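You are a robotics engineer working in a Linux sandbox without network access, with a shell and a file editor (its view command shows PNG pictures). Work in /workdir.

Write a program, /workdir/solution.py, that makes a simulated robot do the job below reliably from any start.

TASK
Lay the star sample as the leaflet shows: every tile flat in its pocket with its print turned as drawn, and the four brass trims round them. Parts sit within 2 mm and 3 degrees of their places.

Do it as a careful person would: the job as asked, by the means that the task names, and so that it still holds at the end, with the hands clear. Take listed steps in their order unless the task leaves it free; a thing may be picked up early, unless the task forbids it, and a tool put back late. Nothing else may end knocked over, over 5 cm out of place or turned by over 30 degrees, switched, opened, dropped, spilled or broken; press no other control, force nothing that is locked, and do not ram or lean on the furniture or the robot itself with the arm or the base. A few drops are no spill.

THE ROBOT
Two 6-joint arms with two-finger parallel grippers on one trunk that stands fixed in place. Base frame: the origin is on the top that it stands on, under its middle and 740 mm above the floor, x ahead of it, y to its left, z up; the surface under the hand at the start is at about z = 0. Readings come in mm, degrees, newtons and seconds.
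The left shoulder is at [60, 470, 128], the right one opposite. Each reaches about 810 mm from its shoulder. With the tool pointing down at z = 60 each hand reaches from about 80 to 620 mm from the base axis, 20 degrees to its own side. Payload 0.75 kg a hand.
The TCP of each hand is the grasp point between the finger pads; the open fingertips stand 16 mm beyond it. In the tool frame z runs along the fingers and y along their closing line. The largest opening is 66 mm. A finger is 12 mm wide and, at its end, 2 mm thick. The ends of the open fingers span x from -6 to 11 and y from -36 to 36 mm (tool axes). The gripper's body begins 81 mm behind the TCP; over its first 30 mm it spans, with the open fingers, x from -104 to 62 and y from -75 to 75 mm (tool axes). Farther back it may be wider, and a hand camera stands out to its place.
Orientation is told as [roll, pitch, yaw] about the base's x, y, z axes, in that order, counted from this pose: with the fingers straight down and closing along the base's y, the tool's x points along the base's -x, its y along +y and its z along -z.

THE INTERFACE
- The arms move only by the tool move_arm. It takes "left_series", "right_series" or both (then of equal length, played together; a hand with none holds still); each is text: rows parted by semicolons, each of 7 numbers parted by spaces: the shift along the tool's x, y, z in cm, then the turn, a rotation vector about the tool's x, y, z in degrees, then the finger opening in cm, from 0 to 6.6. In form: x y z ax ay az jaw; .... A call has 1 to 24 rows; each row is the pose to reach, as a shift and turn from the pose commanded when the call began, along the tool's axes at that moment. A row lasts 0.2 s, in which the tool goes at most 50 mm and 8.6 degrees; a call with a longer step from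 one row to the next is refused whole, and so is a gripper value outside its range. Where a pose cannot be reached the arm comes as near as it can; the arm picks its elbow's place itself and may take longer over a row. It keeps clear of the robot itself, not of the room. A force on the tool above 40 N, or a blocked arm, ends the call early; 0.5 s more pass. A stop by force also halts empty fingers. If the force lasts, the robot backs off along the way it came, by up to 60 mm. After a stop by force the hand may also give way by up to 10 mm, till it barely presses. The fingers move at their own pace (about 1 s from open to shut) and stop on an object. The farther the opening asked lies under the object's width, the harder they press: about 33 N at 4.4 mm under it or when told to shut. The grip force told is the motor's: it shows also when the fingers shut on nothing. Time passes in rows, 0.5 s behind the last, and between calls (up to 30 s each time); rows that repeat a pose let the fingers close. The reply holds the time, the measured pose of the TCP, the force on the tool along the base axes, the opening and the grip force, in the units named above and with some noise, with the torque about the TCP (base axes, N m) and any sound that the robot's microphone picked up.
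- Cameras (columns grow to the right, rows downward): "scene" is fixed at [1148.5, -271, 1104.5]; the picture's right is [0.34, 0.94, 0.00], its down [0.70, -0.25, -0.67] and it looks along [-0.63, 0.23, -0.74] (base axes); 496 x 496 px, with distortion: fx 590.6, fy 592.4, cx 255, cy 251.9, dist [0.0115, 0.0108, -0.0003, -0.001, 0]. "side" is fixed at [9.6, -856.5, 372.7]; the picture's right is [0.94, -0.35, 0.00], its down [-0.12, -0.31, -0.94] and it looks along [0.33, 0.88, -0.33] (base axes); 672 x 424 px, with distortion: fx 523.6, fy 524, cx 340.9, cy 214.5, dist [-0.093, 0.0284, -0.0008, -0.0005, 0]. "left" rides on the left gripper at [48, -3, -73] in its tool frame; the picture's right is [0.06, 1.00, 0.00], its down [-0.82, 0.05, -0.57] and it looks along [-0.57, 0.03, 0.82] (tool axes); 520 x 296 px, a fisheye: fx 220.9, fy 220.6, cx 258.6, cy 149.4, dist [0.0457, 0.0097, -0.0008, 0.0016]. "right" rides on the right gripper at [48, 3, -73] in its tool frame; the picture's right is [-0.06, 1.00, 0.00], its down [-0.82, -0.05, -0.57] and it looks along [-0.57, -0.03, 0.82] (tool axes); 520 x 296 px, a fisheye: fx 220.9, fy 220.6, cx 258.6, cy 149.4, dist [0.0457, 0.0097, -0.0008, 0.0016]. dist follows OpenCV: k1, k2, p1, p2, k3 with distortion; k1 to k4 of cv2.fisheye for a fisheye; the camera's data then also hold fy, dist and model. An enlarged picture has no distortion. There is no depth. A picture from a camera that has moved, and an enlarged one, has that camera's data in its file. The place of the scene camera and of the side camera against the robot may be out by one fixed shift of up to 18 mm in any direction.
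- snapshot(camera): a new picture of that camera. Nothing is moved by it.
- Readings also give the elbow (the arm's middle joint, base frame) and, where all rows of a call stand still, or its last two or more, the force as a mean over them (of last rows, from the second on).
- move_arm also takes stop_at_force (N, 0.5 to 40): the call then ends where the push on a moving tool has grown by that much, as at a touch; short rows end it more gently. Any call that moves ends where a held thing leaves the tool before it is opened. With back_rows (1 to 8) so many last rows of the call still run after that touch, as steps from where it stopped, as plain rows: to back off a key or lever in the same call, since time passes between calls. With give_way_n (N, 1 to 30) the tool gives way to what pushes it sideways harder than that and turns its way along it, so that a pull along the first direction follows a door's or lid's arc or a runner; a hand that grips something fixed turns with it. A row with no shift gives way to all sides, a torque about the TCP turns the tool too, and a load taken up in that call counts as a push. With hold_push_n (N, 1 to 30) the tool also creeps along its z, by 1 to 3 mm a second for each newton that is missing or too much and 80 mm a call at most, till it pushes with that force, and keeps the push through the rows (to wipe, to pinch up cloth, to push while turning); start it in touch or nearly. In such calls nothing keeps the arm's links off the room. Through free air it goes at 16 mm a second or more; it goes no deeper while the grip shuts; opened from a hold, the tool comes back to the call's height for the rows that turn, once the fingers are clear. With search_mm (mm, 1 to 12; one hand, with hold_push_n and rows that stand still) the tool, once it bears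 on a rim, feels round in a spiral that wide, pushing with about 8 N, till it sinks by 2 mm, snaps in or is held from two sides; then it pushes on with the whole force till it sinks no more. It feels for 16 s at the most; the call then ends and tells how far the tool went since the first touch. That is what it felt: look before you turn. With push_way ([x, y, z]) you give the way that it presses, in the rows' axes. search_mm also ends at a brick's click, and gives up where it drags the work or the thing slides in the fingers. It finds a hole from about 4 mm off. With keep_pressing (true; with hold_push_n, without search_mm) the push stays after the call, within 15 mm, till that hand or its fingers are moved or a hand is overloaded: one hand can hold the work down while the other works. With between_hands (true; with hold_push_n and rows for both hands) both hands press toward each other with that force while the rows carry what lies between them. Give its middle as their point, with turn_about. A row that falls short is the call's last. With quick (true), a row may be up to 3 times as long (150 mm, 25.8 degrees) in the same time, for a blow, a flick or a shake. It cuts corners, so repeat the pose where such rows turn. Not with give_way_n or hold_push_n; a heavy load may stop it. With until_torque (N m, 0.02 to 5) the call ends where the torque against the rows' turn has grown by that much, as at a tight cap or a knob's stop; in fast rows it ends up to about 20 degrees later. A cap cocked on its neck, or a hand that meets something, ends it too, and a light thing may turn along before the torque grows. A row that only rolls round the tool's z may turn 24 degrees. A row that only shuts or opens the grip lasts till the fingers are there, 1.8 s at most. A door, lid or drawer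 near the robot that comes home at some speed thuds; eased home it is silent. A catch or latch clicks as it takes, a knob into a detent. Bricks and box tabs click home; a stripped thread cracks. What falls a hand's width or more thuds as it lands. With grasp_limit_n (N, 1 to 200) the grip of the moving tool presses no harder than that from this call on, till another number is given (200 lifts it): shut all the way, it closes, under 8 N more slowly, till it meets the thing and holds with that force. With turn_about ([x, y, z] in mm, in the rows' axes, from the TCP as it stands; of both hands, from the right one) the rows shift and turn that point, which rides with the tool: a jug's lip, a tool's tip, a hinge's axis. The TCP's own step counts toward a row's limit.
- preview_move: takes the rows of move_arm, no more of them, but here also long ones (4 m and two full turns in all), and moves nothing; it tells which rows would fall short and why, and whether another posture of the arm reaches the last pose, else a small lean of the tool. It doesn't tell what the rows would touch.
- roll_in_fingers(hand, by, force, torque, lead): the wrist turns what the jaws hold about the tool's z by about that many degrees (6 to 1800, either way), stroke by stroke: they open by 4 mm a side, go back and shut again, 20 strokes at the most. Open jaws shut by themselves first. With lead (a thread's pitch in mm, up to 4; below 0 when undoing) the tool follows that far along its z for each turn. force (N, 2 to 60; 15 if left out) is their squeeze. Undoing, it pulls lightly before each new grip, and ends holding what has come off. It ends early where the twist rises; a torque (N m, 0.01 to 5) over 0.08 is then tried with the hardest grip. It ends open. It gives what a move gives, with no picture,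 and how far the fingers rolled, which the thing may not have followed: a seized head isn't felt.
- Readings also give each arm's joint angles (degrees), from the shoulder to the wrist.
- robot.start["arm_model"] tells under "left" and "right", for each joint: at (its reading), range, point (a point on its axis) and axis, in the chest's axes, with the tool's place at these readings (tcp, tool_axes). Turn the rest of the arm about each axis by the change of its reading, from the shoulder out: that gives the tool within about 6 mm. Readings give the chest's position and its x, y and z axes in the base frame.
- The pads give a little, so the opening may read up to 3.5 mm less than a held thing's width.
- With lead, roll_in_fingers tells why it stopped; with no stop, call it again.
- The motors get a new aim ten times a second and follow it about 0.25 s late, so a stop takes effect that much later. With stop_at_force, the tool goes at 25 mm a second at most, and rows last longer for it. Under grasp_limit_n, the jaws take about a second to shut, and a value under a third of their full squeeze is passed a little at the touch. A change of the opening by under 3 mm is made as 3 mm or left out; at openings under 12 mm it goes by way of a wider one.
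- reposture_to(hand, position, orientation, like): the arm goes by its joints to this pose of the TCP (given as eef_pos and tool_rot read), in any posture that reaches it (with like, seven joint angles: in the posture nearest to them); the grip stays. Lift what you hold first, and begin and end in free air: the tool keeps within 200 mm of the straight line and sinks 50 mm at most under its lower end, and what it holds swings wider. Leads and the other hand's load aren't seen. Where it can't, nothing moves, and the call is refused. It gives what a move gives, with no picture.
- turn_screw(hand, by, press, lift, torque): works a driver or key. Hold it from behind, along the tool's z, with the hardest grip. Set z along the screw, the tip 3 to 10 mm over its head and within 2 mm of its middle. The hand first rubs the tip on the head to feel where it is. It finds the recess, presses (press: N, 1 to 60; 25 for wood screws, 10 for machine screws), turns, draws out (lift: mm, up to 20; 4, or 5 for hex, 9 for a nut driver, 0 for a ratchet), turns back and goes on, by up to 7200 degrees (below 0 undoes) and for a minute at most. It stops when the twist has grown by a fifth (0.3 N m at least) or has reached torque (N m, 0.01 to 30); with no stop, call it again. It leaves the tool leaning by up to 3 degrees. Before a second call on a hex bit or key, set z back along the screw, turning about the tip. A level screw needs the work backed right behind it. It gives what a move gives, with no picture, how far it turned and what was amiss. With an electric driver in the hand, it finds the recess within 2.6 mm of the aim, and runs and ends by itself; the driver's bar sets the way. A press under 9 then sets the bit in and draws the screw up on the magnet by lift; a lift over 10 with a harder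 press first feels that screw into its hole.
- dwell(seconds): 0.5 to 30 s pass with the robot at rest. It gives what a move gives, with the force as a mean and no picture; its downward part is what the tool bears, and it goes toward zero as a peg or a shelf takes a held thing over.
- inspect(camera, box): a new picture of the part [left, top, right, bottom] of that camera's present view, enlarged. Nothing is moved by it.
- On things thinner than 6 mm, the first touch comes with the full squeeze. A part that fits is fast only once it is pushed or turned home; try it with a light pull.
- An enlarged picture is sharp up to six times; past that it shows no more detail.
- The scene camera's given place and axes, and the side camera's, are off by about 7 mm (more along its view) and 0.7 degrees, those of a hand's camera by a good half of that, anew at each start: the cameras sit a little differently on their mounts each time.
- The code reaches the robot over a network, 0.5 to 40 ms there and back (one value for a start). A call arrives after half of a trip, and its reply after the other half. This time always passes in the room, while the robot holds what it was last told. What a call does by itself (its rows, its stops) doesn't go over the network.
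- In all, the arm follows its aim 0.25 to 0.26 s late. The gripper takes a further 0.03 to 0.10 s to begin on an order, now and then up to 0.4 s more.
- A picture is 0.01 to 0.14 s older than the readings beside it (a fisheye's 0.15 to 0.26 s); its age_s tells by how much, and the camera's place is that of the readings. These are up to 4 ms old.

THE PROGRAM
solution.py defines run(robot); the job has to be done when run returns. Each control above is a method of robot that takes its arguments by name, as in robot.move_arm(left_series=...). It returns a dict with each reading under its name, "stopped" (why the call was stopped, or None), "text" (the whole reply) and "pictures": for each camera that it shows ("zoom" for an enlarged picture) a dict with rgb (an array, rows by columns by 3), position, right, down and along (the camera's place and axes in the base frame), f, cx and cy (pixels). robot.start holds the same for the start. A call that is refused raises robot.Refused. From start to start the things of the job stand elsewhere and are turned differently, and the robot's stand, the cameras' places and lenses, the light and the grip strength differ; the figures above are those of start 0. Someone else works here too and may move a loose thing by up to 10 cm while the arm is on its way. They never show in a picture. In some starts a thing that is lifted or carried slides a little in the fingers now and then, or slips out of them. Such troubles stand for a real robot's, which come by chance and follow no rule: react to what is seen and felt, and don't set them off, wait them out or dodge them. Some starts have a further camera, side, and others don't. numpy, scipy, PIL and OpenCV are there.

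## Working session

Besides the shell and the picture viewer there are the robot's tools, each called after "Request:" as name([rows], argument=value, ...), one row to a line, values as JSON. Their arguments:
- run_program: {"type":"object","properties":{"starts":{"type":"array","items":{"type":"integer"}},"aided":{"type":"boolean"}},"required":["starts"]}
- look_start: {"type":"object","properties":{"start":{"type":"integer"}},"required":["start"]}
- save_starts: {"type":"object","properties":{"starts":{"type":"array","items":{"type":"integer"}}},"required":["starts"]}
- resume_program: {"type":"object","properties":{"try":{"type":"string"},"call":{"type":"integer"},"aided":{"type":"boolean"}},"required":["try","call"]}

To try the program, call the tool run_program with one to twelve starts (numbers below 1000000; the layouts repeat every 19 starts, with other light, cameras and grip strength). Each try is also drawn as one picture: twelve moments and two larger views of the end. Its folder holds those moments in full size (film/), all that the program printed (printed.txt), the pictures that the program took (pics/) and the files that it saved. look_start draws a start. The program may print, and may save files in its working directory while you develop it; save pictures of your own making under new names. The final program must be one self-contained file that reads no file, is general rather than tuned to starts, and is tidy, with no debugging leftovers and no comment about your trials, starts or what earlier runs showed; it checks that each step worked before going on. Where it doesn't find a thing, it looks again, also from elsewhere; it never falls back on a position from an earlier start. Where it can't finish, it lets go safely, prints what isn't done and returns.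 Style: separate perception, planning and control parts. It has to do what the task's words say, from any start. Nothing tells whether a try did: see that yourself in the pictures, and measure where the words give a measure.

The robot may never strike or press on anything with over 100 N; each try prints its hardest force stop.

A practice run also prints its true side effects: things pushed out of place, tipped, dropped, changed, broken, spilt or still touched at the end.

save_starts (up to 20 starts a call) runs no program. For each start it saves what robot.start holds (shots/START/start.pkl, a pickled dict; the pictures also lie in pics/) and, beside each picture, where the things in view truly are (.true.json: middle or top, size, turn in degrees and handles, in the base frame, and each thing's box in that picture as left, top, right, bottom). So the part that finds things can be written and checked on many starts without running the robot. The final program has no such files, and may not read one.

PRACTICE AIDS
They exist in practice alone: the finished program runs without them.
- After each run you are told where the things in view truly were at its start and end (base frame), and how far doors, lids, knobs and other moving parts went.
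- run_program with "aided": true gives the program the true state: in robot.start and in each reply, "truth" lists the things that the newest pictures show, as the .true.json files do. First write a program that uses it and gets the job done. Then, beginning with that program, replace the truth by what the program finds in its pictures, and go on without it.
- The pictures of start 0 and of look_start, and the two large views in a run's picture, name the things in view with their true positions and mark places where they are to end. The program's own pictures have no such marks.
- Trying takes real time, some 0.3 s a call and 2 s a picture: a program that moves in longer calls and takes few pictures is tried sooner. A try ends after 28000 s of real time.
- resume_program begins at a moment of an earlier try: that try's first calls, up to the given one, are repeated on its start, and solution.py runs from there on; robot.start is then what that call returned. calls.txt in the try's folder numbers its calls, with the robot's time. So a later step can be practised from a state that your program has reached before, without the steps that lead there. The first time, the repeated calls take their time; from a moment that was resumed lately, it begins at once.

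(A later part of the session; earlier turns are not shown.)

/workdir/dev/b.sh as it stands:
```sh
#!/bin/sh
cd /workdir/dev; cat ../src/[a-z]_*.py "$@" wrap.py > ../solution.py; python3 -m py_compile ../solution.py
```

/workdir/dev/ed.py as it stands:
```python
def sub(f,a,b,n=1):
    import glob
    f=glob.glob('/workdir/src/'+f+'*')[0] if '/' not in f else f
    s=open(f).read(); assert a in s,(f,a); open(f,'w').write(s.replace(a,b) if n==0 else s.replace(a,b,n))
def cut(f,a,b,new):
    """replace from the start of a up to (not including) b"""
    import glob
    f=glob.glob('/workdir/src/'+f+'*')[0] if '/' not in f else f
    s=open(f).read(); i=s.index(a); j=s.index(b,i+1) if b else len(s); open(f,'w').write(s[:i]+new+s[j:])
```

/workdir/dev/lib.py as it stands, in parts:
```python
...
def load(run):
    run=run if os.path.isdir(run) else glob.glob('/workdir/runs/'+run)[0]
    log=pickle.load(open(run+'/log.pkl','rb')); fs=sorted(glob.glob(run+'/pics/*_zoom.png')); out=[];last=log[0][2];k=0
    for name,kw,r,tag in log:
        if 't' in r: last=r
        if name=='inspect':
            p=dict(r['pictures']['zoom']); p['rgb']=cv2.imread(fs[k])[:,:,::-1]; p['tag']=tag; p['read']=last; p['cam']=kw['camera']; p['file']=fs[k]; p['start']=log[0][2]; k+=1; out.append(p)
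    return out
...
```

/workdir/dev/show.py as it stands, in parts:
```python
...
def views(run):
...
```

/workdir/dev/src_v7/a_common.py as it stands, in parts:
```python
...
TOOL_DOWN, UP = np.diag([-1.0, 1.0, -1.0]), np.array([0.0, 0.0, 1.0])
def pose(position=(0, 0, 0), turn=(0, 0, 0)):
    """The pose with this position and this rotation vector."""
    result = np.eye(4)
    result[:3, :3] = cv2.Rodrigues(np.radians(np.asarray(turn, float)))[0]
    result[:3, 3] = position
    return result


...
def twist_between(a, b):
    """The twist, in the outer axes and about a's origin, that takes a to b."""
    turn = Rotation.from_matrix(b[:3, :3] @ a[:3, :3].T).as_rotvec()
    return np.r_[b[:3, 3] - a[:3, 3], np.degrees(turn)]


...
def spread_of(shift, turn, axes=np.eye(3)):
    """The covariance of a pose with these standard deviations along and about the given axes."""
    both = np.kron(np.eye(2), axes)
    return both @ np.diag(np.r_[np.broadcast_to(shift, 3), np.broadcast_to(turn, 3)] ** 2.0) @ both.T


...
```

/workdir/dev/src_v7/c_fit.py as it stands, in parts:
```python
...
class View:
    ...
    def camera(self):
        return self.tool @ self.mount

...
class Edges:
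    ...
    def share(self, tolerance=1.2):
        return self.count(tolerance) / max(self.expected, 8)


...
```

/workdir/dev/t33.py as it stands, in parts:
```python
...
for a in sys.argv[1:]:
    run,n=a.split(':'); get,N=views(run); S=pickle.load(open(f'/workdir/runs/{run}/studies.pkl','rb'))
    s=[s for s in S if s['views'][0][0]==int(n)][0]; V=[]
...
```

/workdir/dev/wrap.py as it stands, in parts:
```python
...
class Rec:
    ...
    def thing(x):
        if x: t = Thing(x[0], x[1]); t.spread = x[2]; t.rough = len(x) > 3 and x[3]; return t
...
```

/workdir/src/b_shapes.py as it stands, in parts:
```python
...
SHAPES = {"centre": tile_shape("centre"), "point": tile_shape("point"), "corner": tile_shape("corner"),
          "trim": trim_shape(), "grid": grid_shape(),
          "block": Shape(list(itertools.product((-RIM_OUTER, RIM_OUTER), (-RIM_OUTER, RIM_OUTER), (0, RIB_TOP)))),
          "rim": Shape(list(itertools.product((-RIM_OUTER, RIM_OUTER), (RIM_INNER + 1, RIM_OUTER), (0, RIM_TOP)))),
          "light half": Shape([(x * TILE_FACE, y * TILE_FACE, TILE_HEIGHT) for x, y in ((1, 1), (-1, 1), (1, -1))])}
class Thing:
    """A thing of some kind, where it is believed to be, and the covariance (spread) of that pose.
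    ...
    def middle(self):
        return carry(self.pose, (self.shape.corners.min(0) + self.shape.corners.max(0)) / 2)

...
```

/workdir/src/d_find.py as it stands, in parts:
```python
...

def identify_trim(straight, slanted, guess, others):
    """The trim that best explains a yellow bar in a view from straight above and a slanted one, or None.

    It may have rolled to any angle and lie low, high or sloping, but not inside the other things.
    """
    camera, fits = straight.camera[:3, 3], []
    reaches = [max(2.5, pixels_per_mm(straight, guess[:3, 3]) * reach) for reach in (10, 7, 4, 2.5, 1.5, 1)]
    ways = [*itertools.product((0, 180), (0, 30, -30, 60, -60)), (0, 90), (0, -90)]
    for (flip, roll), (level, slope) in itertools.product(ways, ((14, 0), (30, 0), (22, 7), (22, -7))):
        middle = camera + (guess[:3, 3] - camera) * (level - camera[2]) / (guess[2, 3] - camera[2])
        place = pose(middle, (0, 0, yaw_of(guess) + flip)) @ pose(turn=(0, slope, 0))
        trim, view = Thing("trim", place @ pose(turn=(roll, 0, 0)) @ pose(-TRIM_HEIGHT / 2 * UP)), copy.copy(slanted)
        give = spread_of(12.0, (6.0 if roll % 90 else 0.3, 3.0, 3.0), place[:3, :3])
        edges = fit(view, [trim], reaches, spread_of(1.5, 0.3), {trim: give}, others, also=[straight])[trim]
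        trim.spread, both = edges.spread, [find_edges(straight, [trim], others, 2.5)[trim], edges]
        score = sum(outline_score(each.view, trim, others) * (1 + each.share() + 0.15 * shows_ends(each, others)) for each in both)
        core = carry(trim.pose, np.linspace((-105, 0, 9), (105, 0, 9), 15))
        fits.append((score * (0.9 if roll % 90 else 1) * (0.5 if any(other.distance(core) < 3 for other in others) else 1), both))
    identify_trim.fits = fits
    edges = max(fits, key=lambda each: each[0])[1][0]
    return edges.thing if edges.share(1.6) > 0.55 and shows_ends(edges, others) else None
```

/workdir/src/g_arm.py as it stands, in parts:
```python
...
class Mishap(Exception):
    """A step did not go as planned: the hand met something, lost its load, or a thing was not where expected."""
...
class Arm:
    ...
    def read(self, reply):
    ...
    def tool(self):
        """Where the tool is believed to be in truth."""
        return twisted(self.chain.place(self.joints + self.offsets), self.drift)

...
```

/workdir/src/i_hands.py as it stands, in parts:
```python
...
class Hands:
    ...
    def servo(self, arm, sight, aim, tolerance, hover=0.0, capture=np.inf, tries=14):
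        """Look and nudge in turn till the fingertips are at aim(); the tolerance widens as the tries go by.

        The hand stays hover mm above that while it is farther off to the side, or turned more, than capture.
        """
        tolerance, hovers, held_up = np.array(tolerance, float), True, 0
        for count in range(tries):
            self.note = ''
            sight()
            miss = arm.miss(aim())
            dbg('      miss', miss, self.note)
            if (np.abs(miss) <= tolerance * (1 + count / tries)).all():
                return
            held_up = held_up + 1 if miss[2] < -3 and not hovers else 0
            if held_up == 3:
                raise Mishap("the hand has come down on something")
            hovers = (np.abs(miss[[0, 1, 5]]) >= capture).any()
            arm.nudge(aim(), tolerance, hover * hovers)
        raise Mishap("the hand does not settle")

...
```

View /workdir/view/a.png

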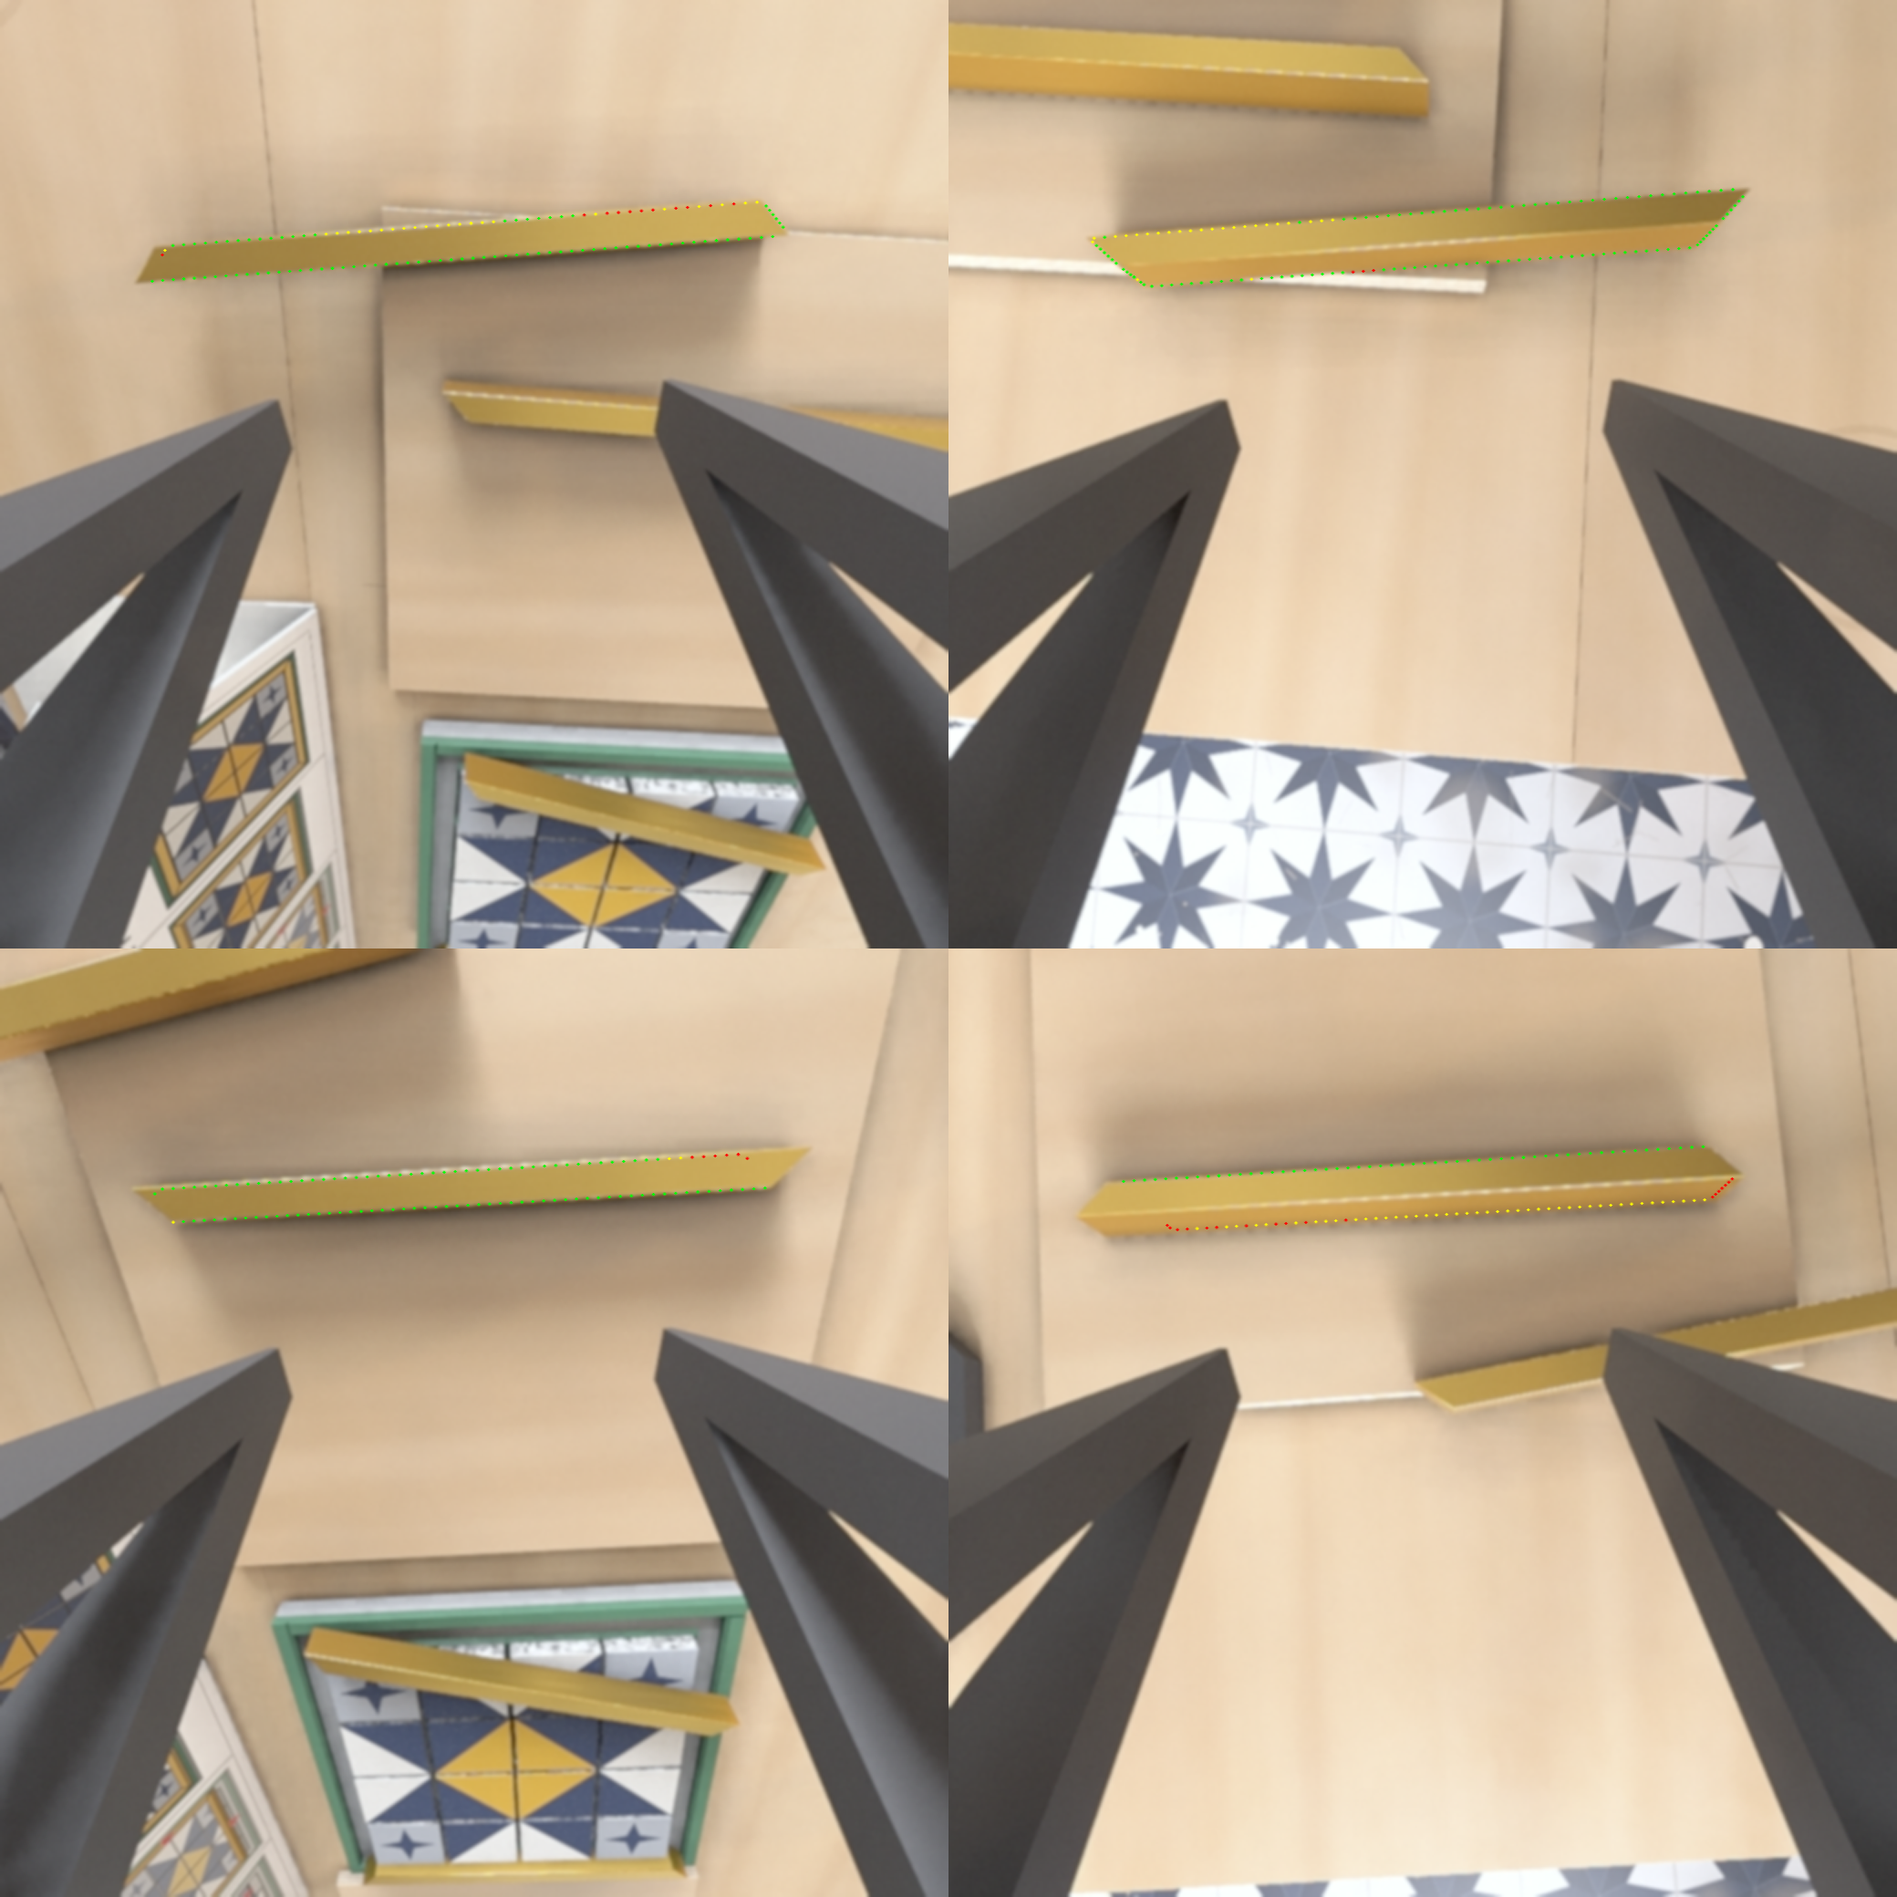

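```bash
cd /workdir/dev; cat > t34.py <<'E'
# identify_trim on saved studies with several couplings
from show import *
src=open('/workdir/src/d_find.py').read()
variants={}
for name,new in eval(sys.argv[1]).items():
    g=dict(globals()); exec(src.replace('spread_of(1.5, 0.3)',new),g); variants[name]=g['identify_trim']
def roll(P): return np.degrees(np.arctan2(P[2,1],P[2,2]))
for run in sys.argv[2:]:
    run,only=run.split(':')
    get,N=views(run); S=pickle.load(open(f'/workdir/runs/{run}/studies.pkl','rb'))
    for k in map(int,only.split(',')):
        s=S[k]; V=[]
        for n,T in s['views']:
            v,f=get(n); v.tool=T; v.number=n; V.append(v)
        G=s['grid']; known=[Thing(a,b) for a,b in s['known']]+[Thing("grid", G, SHAPES["block"]),*(Thing("grid", G @ pose(turn=yaw * UP), SHAPES["rim"]) for yaw in (0, 90, 180, 270))]
        for other in V[1:]:
            out=[]
            for name,fn in variants.items():
                seen=fn(V[0],other,s['place'],known); F=sorted(fn.fits,key=lambda x:-x[0]); sc,e=F[0]; P=e[0].thing.pose
                rival=next((s2 for s2,e2 in F if np.abs(twist_between(P,e2[0].thing.pose)[3:]).max()>15 and np.abs(twist_between(P@pose(turn=(0,180,0)),e2[0].thing.pose)[3:]).max()>15),0)
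                out.append('%s %.2f/%.2f r%.0f z%.0f p%.0f m%.2f %s'%(name,e[0].share(),e[1].share(),roll(P),e[0].thing.middle[2],np.degrees(P[2,0]),rival/sc,'ok' if seen else 'NONE'))
            print(run[-2:],k,V[0].number,other.number,s['place'][:2,3].round(),'flip' if V[0].tool[:3,1]@other.tool[:3,1]<0 else '    ',' | '.join(out),flush=True)
E
V="{'A':'spread_of(1.5, 0.3)','B':'spread_of(5, 1)'}"
(timeout 560 python3 t34.py "$V" 029_start42:0,1,2,3,4,5,6,7,8,9,10,11,12 > o1.txt 2>&1 &) ; timeout 560 python3 t34.py "$V" 029_start45:0,1,2,3,4,5,6,7 029_start49:0,1,2,3,4,5,6 029_start51:0,1,2,3,4,7,14 > o2.txt 2>&1; cat o1.txt o2.txt
```

```text
42 0 198 199 [339. 349.] flip A 0.42/0.97 r-0 z19 p1 m0.89 ok | B 0.97/0.97 r-0 z21 p0 m0.78 ok
42 1 200 201 [342. 304.] flip A 0.47/0.97 r-0 z20 p0 m0.89 ok | B 0.98/0.97 r-0 z22 p-0 m0.78 ok
42 2 202 203 [ 339. -384.] flip A 0.79/0.76 r-0 z12 p-0 m0.94 NONE | B 0.98/1.00 r-0 z19 p0 m0.78 ok
42 3 204 205 [ 339. -384.] flip A 0.81/0.79 r-0 z12 p-0 m0.91 NONE | B 0.97/1.00 r-0 z19 p0 m0.78 ok
42 4 206 207 [ 339. -384.] flip A 0.81/0.74 r-0 z12 p-0 m0.93 NONE | B 0.98/1.00 r-0 z19 p0 m0.78 ok
42 5 208 209 [ 336. -387.] flip A 0.78/0.79 r0 z11 p-0 m0.89 NONE | B 0.95/0.96 r0 z19 p-0 m0.79 ok
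42 6 211 212 [ 453. -447.] flip A 0.94/0.95 r-0 z15 p0 m0.80 NONE | B 0.98/0.95 r-0 z19 p0 m0.77 ok
42 7 213 214 [ 453. -447.] flip A 0.87/0.96 r-0 z15 p0 m0.83 NONE | B 0.98/0.95 r-0 z19 p-0 m0.78 ok
42 8 215 216 [ 453. -450.] flip A 0.75/0.91 r0 z15 p-0 m0.93 NONE | B 0.95/1.00 r-0 z18 p0 m0.81 ok
42 9 235 236 [ 339. -384.] flip A 0.81/0.72 r-0 z12 p0 m0.92 NONE | B 0.98/1.00 r-0 z19 p0 m0.78 ok
42 10 237 238 [ 339. -384.] flip A 0.81/0.78 r-0 z13 p-0 m0.92 NONE | B 0.97/1.00 r-0 z19 p0 m0.78 ok
42 11 239 240 [ 339. -384.] flip A 0.79/0.75 r-0 z12 p-0 m0.94 NONE | B 0.98/1.00 r-0 z19 p0 m0.78 ok
42 12 241 242 [ 336. -387.] flip A 0.42/0.90 r-0 z17 p0 m0.96 ok | B 0.95/0.96 r0 z19 p-0 m0.79 ok
45 0 199 200 [ 342. -329.] flip A 0.27/1.00 r0 z23 p-1 m0.93 NONE | B 0.96/1.00 r-0 z21 p-0 m0.77 ok
45 1 201 202 [ 342. -329.] flip A 0.69/0.81 r-0 z15 p0 m0.99 NONE | B 0.90/1.00 r-0 z21 p-0 m0.78 ok
45 2 203 204 [ 342. -329.] flip A 0.23/1.00 r-0 z23 p-1 m0.96 NONE | B 0.94/1.00 r-0 z21 p-0 m0.78 ok
45 3 205 206 [ 342. -329.] flip A 0.54/0.97 r-0 z20 p-1 m0.84 ok | B 0.92/0.97 r-0 z22 p-0 m0.78 ok
45 4 208 209 [ 444. -380.] flip A 0.95/0.99 r0 z21 p-1 m0.81 ok | B 0.96/1.00 r-0 z21 p-0 m0.80 ok
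45 5 210 211 [336. 359.] flip A 0.77/0.91 r-0 z18 p-0 m0.88 ok | B 1.00/0.97 r-0 z20 p-0 m0.77 ok
45 6 212 213 [336. 404.] flip A 0.85/0.93 r-0 z18 p-1 m0.83 ok | B 1.00/0.97 r-0 z19 p-0 m0.79 ok
45 7 220 221 [149.  29.]      A 1.00/0.99 r90 z7 p-0 m0.81 ok | B 1.00/0.99 r90 z7 p-0 m0.86 ok
45 7 220 222 [149.  29.]      A 1.00/1.00 r90 z7 p-0 m0.81 ok | B 1.00/1.00 r90 z7 p-0 m0.86 ok
49 0 195 196 [ 336. -335.] flip A 0.97/1.00 r-0 z20 p1 m0.81 ok | B 0.98/1.00 r-0 z19 p0 m0.79 ok
49 1 197 198 [ 399. -404.] flip A 0.92/0.92 r0 z23 p0 m0.85 NONE | B 0.98/0.96 r-0 z20 p-0 m0.77 ok
49 2 199 200 [ 399. -404.] flip A 0.96/0.96 r-0 z20 p-0 m0.80 ok | B 0.96/0.96 r-0 z20 p-0 m0.80 ok
49 3 201 202 [339. 350.] flip A 0.89/0.98 r-0 z20 p-0 m0.81 ok | B 0.95/0.97 r-0 z21 p-0 m0.78 ok
49 4 203 204 [339. 395.] flip A 0.95/0.98 r-0 z20 p-0 m0.80 ok | B 1.00/0.96 r-0 z21 p-0 m0.79 ok
49 5 226 227 [350. 116.]      A 0.99/0.97 r0 z22 p-0 m0.84 ok | B 0.99/0.97 r0 z21 p-0 m0.91 ok
49 5 226 228 [350. 116.]      A 0.90/0.79 r-0 z23 p-0 m0.61 NONE | B 0.51/1.00 r-90 z23 p0 m0.89 NONE
49 6 252 253 [371. -44.]      A 0.78/0.78 r0 z36 p1 m0.78 ok | B 0.84/0.61 r0 z37 p0 m0.72 ok
49 6 252 254 [371. -44.]      A 0.76/0.88 r-0 z38 p1 m0.77 ok | B 0.78/0.89 r-0 z37 p1 m0.68 ok
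51 0 185 186 [ 297. -333.] flip A 0.49/1.00 r-0 z21 p1 m0.91 ok | B 0.98/1.00 r-0 z20 p0 m0.80 ok
51 1 187 188 [ 318. -285.] flip A 0.87/0.98 r0 z20 p0 m0.81 ok | B 0.99/0.98 r-0 z20 p-0 m0.78 ok
51 2 189 190 [339. 448.] flip A 0.50/0.96 r-0 z21 p1 m0.84 ok | B 0.98/0.96 r-0 z23 p0 m0.74 ok
51 3 191 192 [450. 409.] flip A 0.39/0.98 r-0 z20 p2 m0.88 NONE | B 0.88/0.96 r-0 z22 p0 m0.77 ok
51 4 193 194 [450. 409.] flip A 0.54/0.97 r-0 z21 p0 m0.82 ok | B 0.95/0.96 r-0 z22 p0 m0.73 ok
51 7 251 252 [225. -75.] flip A 0.93/0.84 r90 z23 p8 m0.86 ok | B 0.96/0.43 r90 z22 p7 m0.97 ok
51 7 251 253 [225. -75.] flip A 0.92/0.86 r90 z23 p8 m0.88 ok | B 0.95/0.87 r90 z22 p8 m0.87 ok
51 14 304 305 [226. -90.] flip A 0.97/0.60 r90 z20 p6 m0.92 ok | B 0.97/0.62 r90 z20 p6 m0.89 ok
51 14 304 306 [226. -90.] flip A 0.88/0.81 r90 z24 p6 m0.98 NONE | B 0.90/0.81 r90 z24 p6 m0.97 NONE
```

```bash
cd /workdir/dev; cat > e17.py <<'E'
from ed import *
sub('d_','''    camera, fits = straight.camera[:3, 3], []
''','''    camera, fits = straight.camera[:3, 3], []
    between_views = spread_of(1.5, 0.3) if straight.landmarks and slanted.landmarks else spread_of(5.0, 1.0)
''')
sub('d_','''reaches, spread_of(1.5, 0.3), {trim: give}''','''reaches, between_views, {trim: give}''')
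sub('i_','''            held_up = held_up + 1''','''            if np.abs(miss).max() > 30:
                raise Mishap("the hand is far from where it should be")
            held_up = held_up + 1''')
E
python3 e17.py; cat audit.py au.py; ./b.sh audit.py; python3 t5.py 2>&1 | tail -8
```

```text
def audit(job):
    b = job.bench
    for k, slot in enumerate(s for s in b.slots if s.kind == 'trim' and s.part):
        place = b.grid.pose @ slot.pose
        try:
            choices = []
            for arm in b.busy_first:
                for lean in (0, 10, -10, 18):
                    tool = tool_pose(carry(place, (0, -112, 130)), yaw_of(place) + 90, lean) @ pose(-CAMERA_PLACE)
                    choices.append((strain(arm, tool) + abs(lean) / 5 + (arm is not b.busy), arm, tool))
            arm, tool = cheapest(choices)
            view = b.view_from(arm, tool); b.sight_grid(arm, view, 1.5); n = view.number
            u = arm.robot.snapshot(camera=arm.side)['pictures'][arm.side]
            d = view.in_camera(carry(place, (0, 0, 18))); r = np.hypot(d[0], d[1]); th = np.arctan2(r, d[2]); px = np.array([u['cx'], u['cy']]) + u['f'] * th * d[:2] / r
            box = tuple(int(v) for v in (*(px - 40), *(px + 40))); arm.look(box)
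            dbg('audit', k, n, REC.npic - 1)
        except Exception as e: dbg('audit failed', k, repr(e))
    b.use(None)
_finish = Job.finish
def finish(self):
    _finish(self)
    if len(self.open_slots()) < 4: audit(self)
Job.finish = finish
from show import *
import re
rows=[]
for run in sys.argv[1:]:
    d=glob.glob('/workdir/runs/'+run)[0]; get,N=views(d); F=pickle.load(open(d+'/fits.pkl','rb'))
    for k,n,m in re.findall(r'audit (\d) (\d+) (\d+)',open(d+'/dbg.txt').read()):
        k,n,m=int(k),int(n),int(m); v0,f=get(n); v,_=get(m); v.tool=v0.tool
        G=[P for kind,P,c,e in f[-1]['things'] if kind=='grid'][0]
        place=G@[s for s in leaflet() if s.kind=='trim'][k].pose
        cam=carry(inverse(place),v.camera[:3,3]); ang=np.degrees(np.arctan2(cam[2]-18,-cam[1]))
        u=np.arange(-20,14,0.05); x=np.arange(4,22,0.25)
        pts=np.stack(np.meshgrid(u,x,[18.0],indexing='xy'),-1)[:,:,0][...,[1,0,2]]
        im=v.sample(v.project(carry(place,pts))); prof=im.mean(0)
        g=np.abs(np.gradient(cv2.GaussianBlur(np.log(prof+8)[None],(0,0),2)[0],axis=0)).sum(1)
        outer=u[(u>3)&(u<12)][g[(u>3)&(u<12)].argmax()]
        inner=u[(u>-9)&(u<-2)][g[(u>-9)&(u<-2)].argmax()]
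        print(run,k,'elev %.0f inner %.2f outer %.2f width %.2f'%(ang,inner,outer,outer-inner))
        s=cv2.resize(np.clip(im*1.2,0,255).astype(np.uint8)[:36,:,::-1],None,fx=2,fy=1)
        for t in (-6,6): cv2.line(s,(int((t+20)*40),0),(int((t+20)*40),8),(0,0,255),1)
        cv2.putText(s,'%s %d'%(run[4:],k),(5,20),0,0.6,(0,0,255),2); rows.append(s); rows.append(np.zeros((2,s.shape[1],3),np.uint8))
cv2.imwrite('/workdir/view/a.png',np.vstack(rows))
10 10 [330.   -22.39  74.12] [array([ -0.51,  10.02, 120.18,  -0.11,  59.85,  -0.5 ]), array([41.5 , 25.14, 96.11, 56.38, 49.91,  2.48]), array([49.82, 27.34, 91.9 , 55.34, 45.09, 10.2 ]), array([ 41.7 ,  17.97, 103.73,   7.3 ,  66.01,  38.24])]
16 l10/0 l10/1 l-10/6 r0/0 l0/0 l18/2 r10/0 r0/0 l0/0 l0/0 r0/0 r0/0 l10/0 r0/0 r10/1 r0/0 [H 6 l [174. -40.]] [H 6 r [340. 201.]] l0/0 l0/1 r0/0 r-10/3 9s
10 10 [309.   -50.61  74.12] [array([  17.84,   -6.7 ,  141.98,   -5.32,   35.27, -158.11]), array([49.76, 31.43, 85.13, 53.23, 46.69, 13.2 ]), array([ 45.14,  16.57, 109.73,  60.93,  44.69,  -1.24]), array([ 32.01,  10.37, 115.25,   5.96,  63.05,  28.86])]
10 10 [309.   -29.39  74.12] [array([ -2.03,  10.04, 120.09,  -0.4 ,  59.91,  -1.84]), array([ 42.67,  21.93, 101.48,  58.13,  47.91,   0.78]), array([52.42, 26.04, 94.07, 56.05, 42.73, 11.01]), array([ 41.67,  17.95, 103.68,   7.28,  66.08,  38.22])]
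17 l10/0 l10/1 l0/0 r0/0 l10/1 l0/0 r0/0 r0/0 l0/0 l0/0 r0/0 r0/0 l0/0 r0/0 r0/0 r0/0 [H 6 l [ 340. -281.]] [H 6 r [340. 201.]] l0/0 l0/0 r0/0 r0/1 11s
10 10 [330.    28.12  61.39] [array([  0.69,  10.04, 120.11,   0.14,  59.9 ,   0.56]), array([42.17, 25.93, 94.72, 56.03, 49.77,  3.55]), array([49.18, 26.44, 93.39, 55.82, 45.2 ,  9.08]), array([ 38.65,  15.09, 108.15,   6.92,  64.79,  35.21])]
18 10 [330.    23.88  61.39] [array([  13.65,   -5.07,  142.05,   -9.67,   25.76, -158.33]), array([47.76, 32.3 , 84.64, 55.5 , 55.75, 10.15]), array([41.14, 24.59, 96.54, 56.25, 50.24,  2.39]), array([ 30.59,  16.24, 106.39,   5.57,  66.15,  27.89])]
18 l10/0 l0/0 l0/0 r0/0 l0/0 l10/0 r0/0 r18/1 l0/0 l0/0 r0/0 r0/0 l10/0 r0/0 r10/0 r18/2 [H 6 l [ 340. -228.]] [H 6 r [341. 270.]] l-10/3 l0/0 r0/1 r0/0 9s
```

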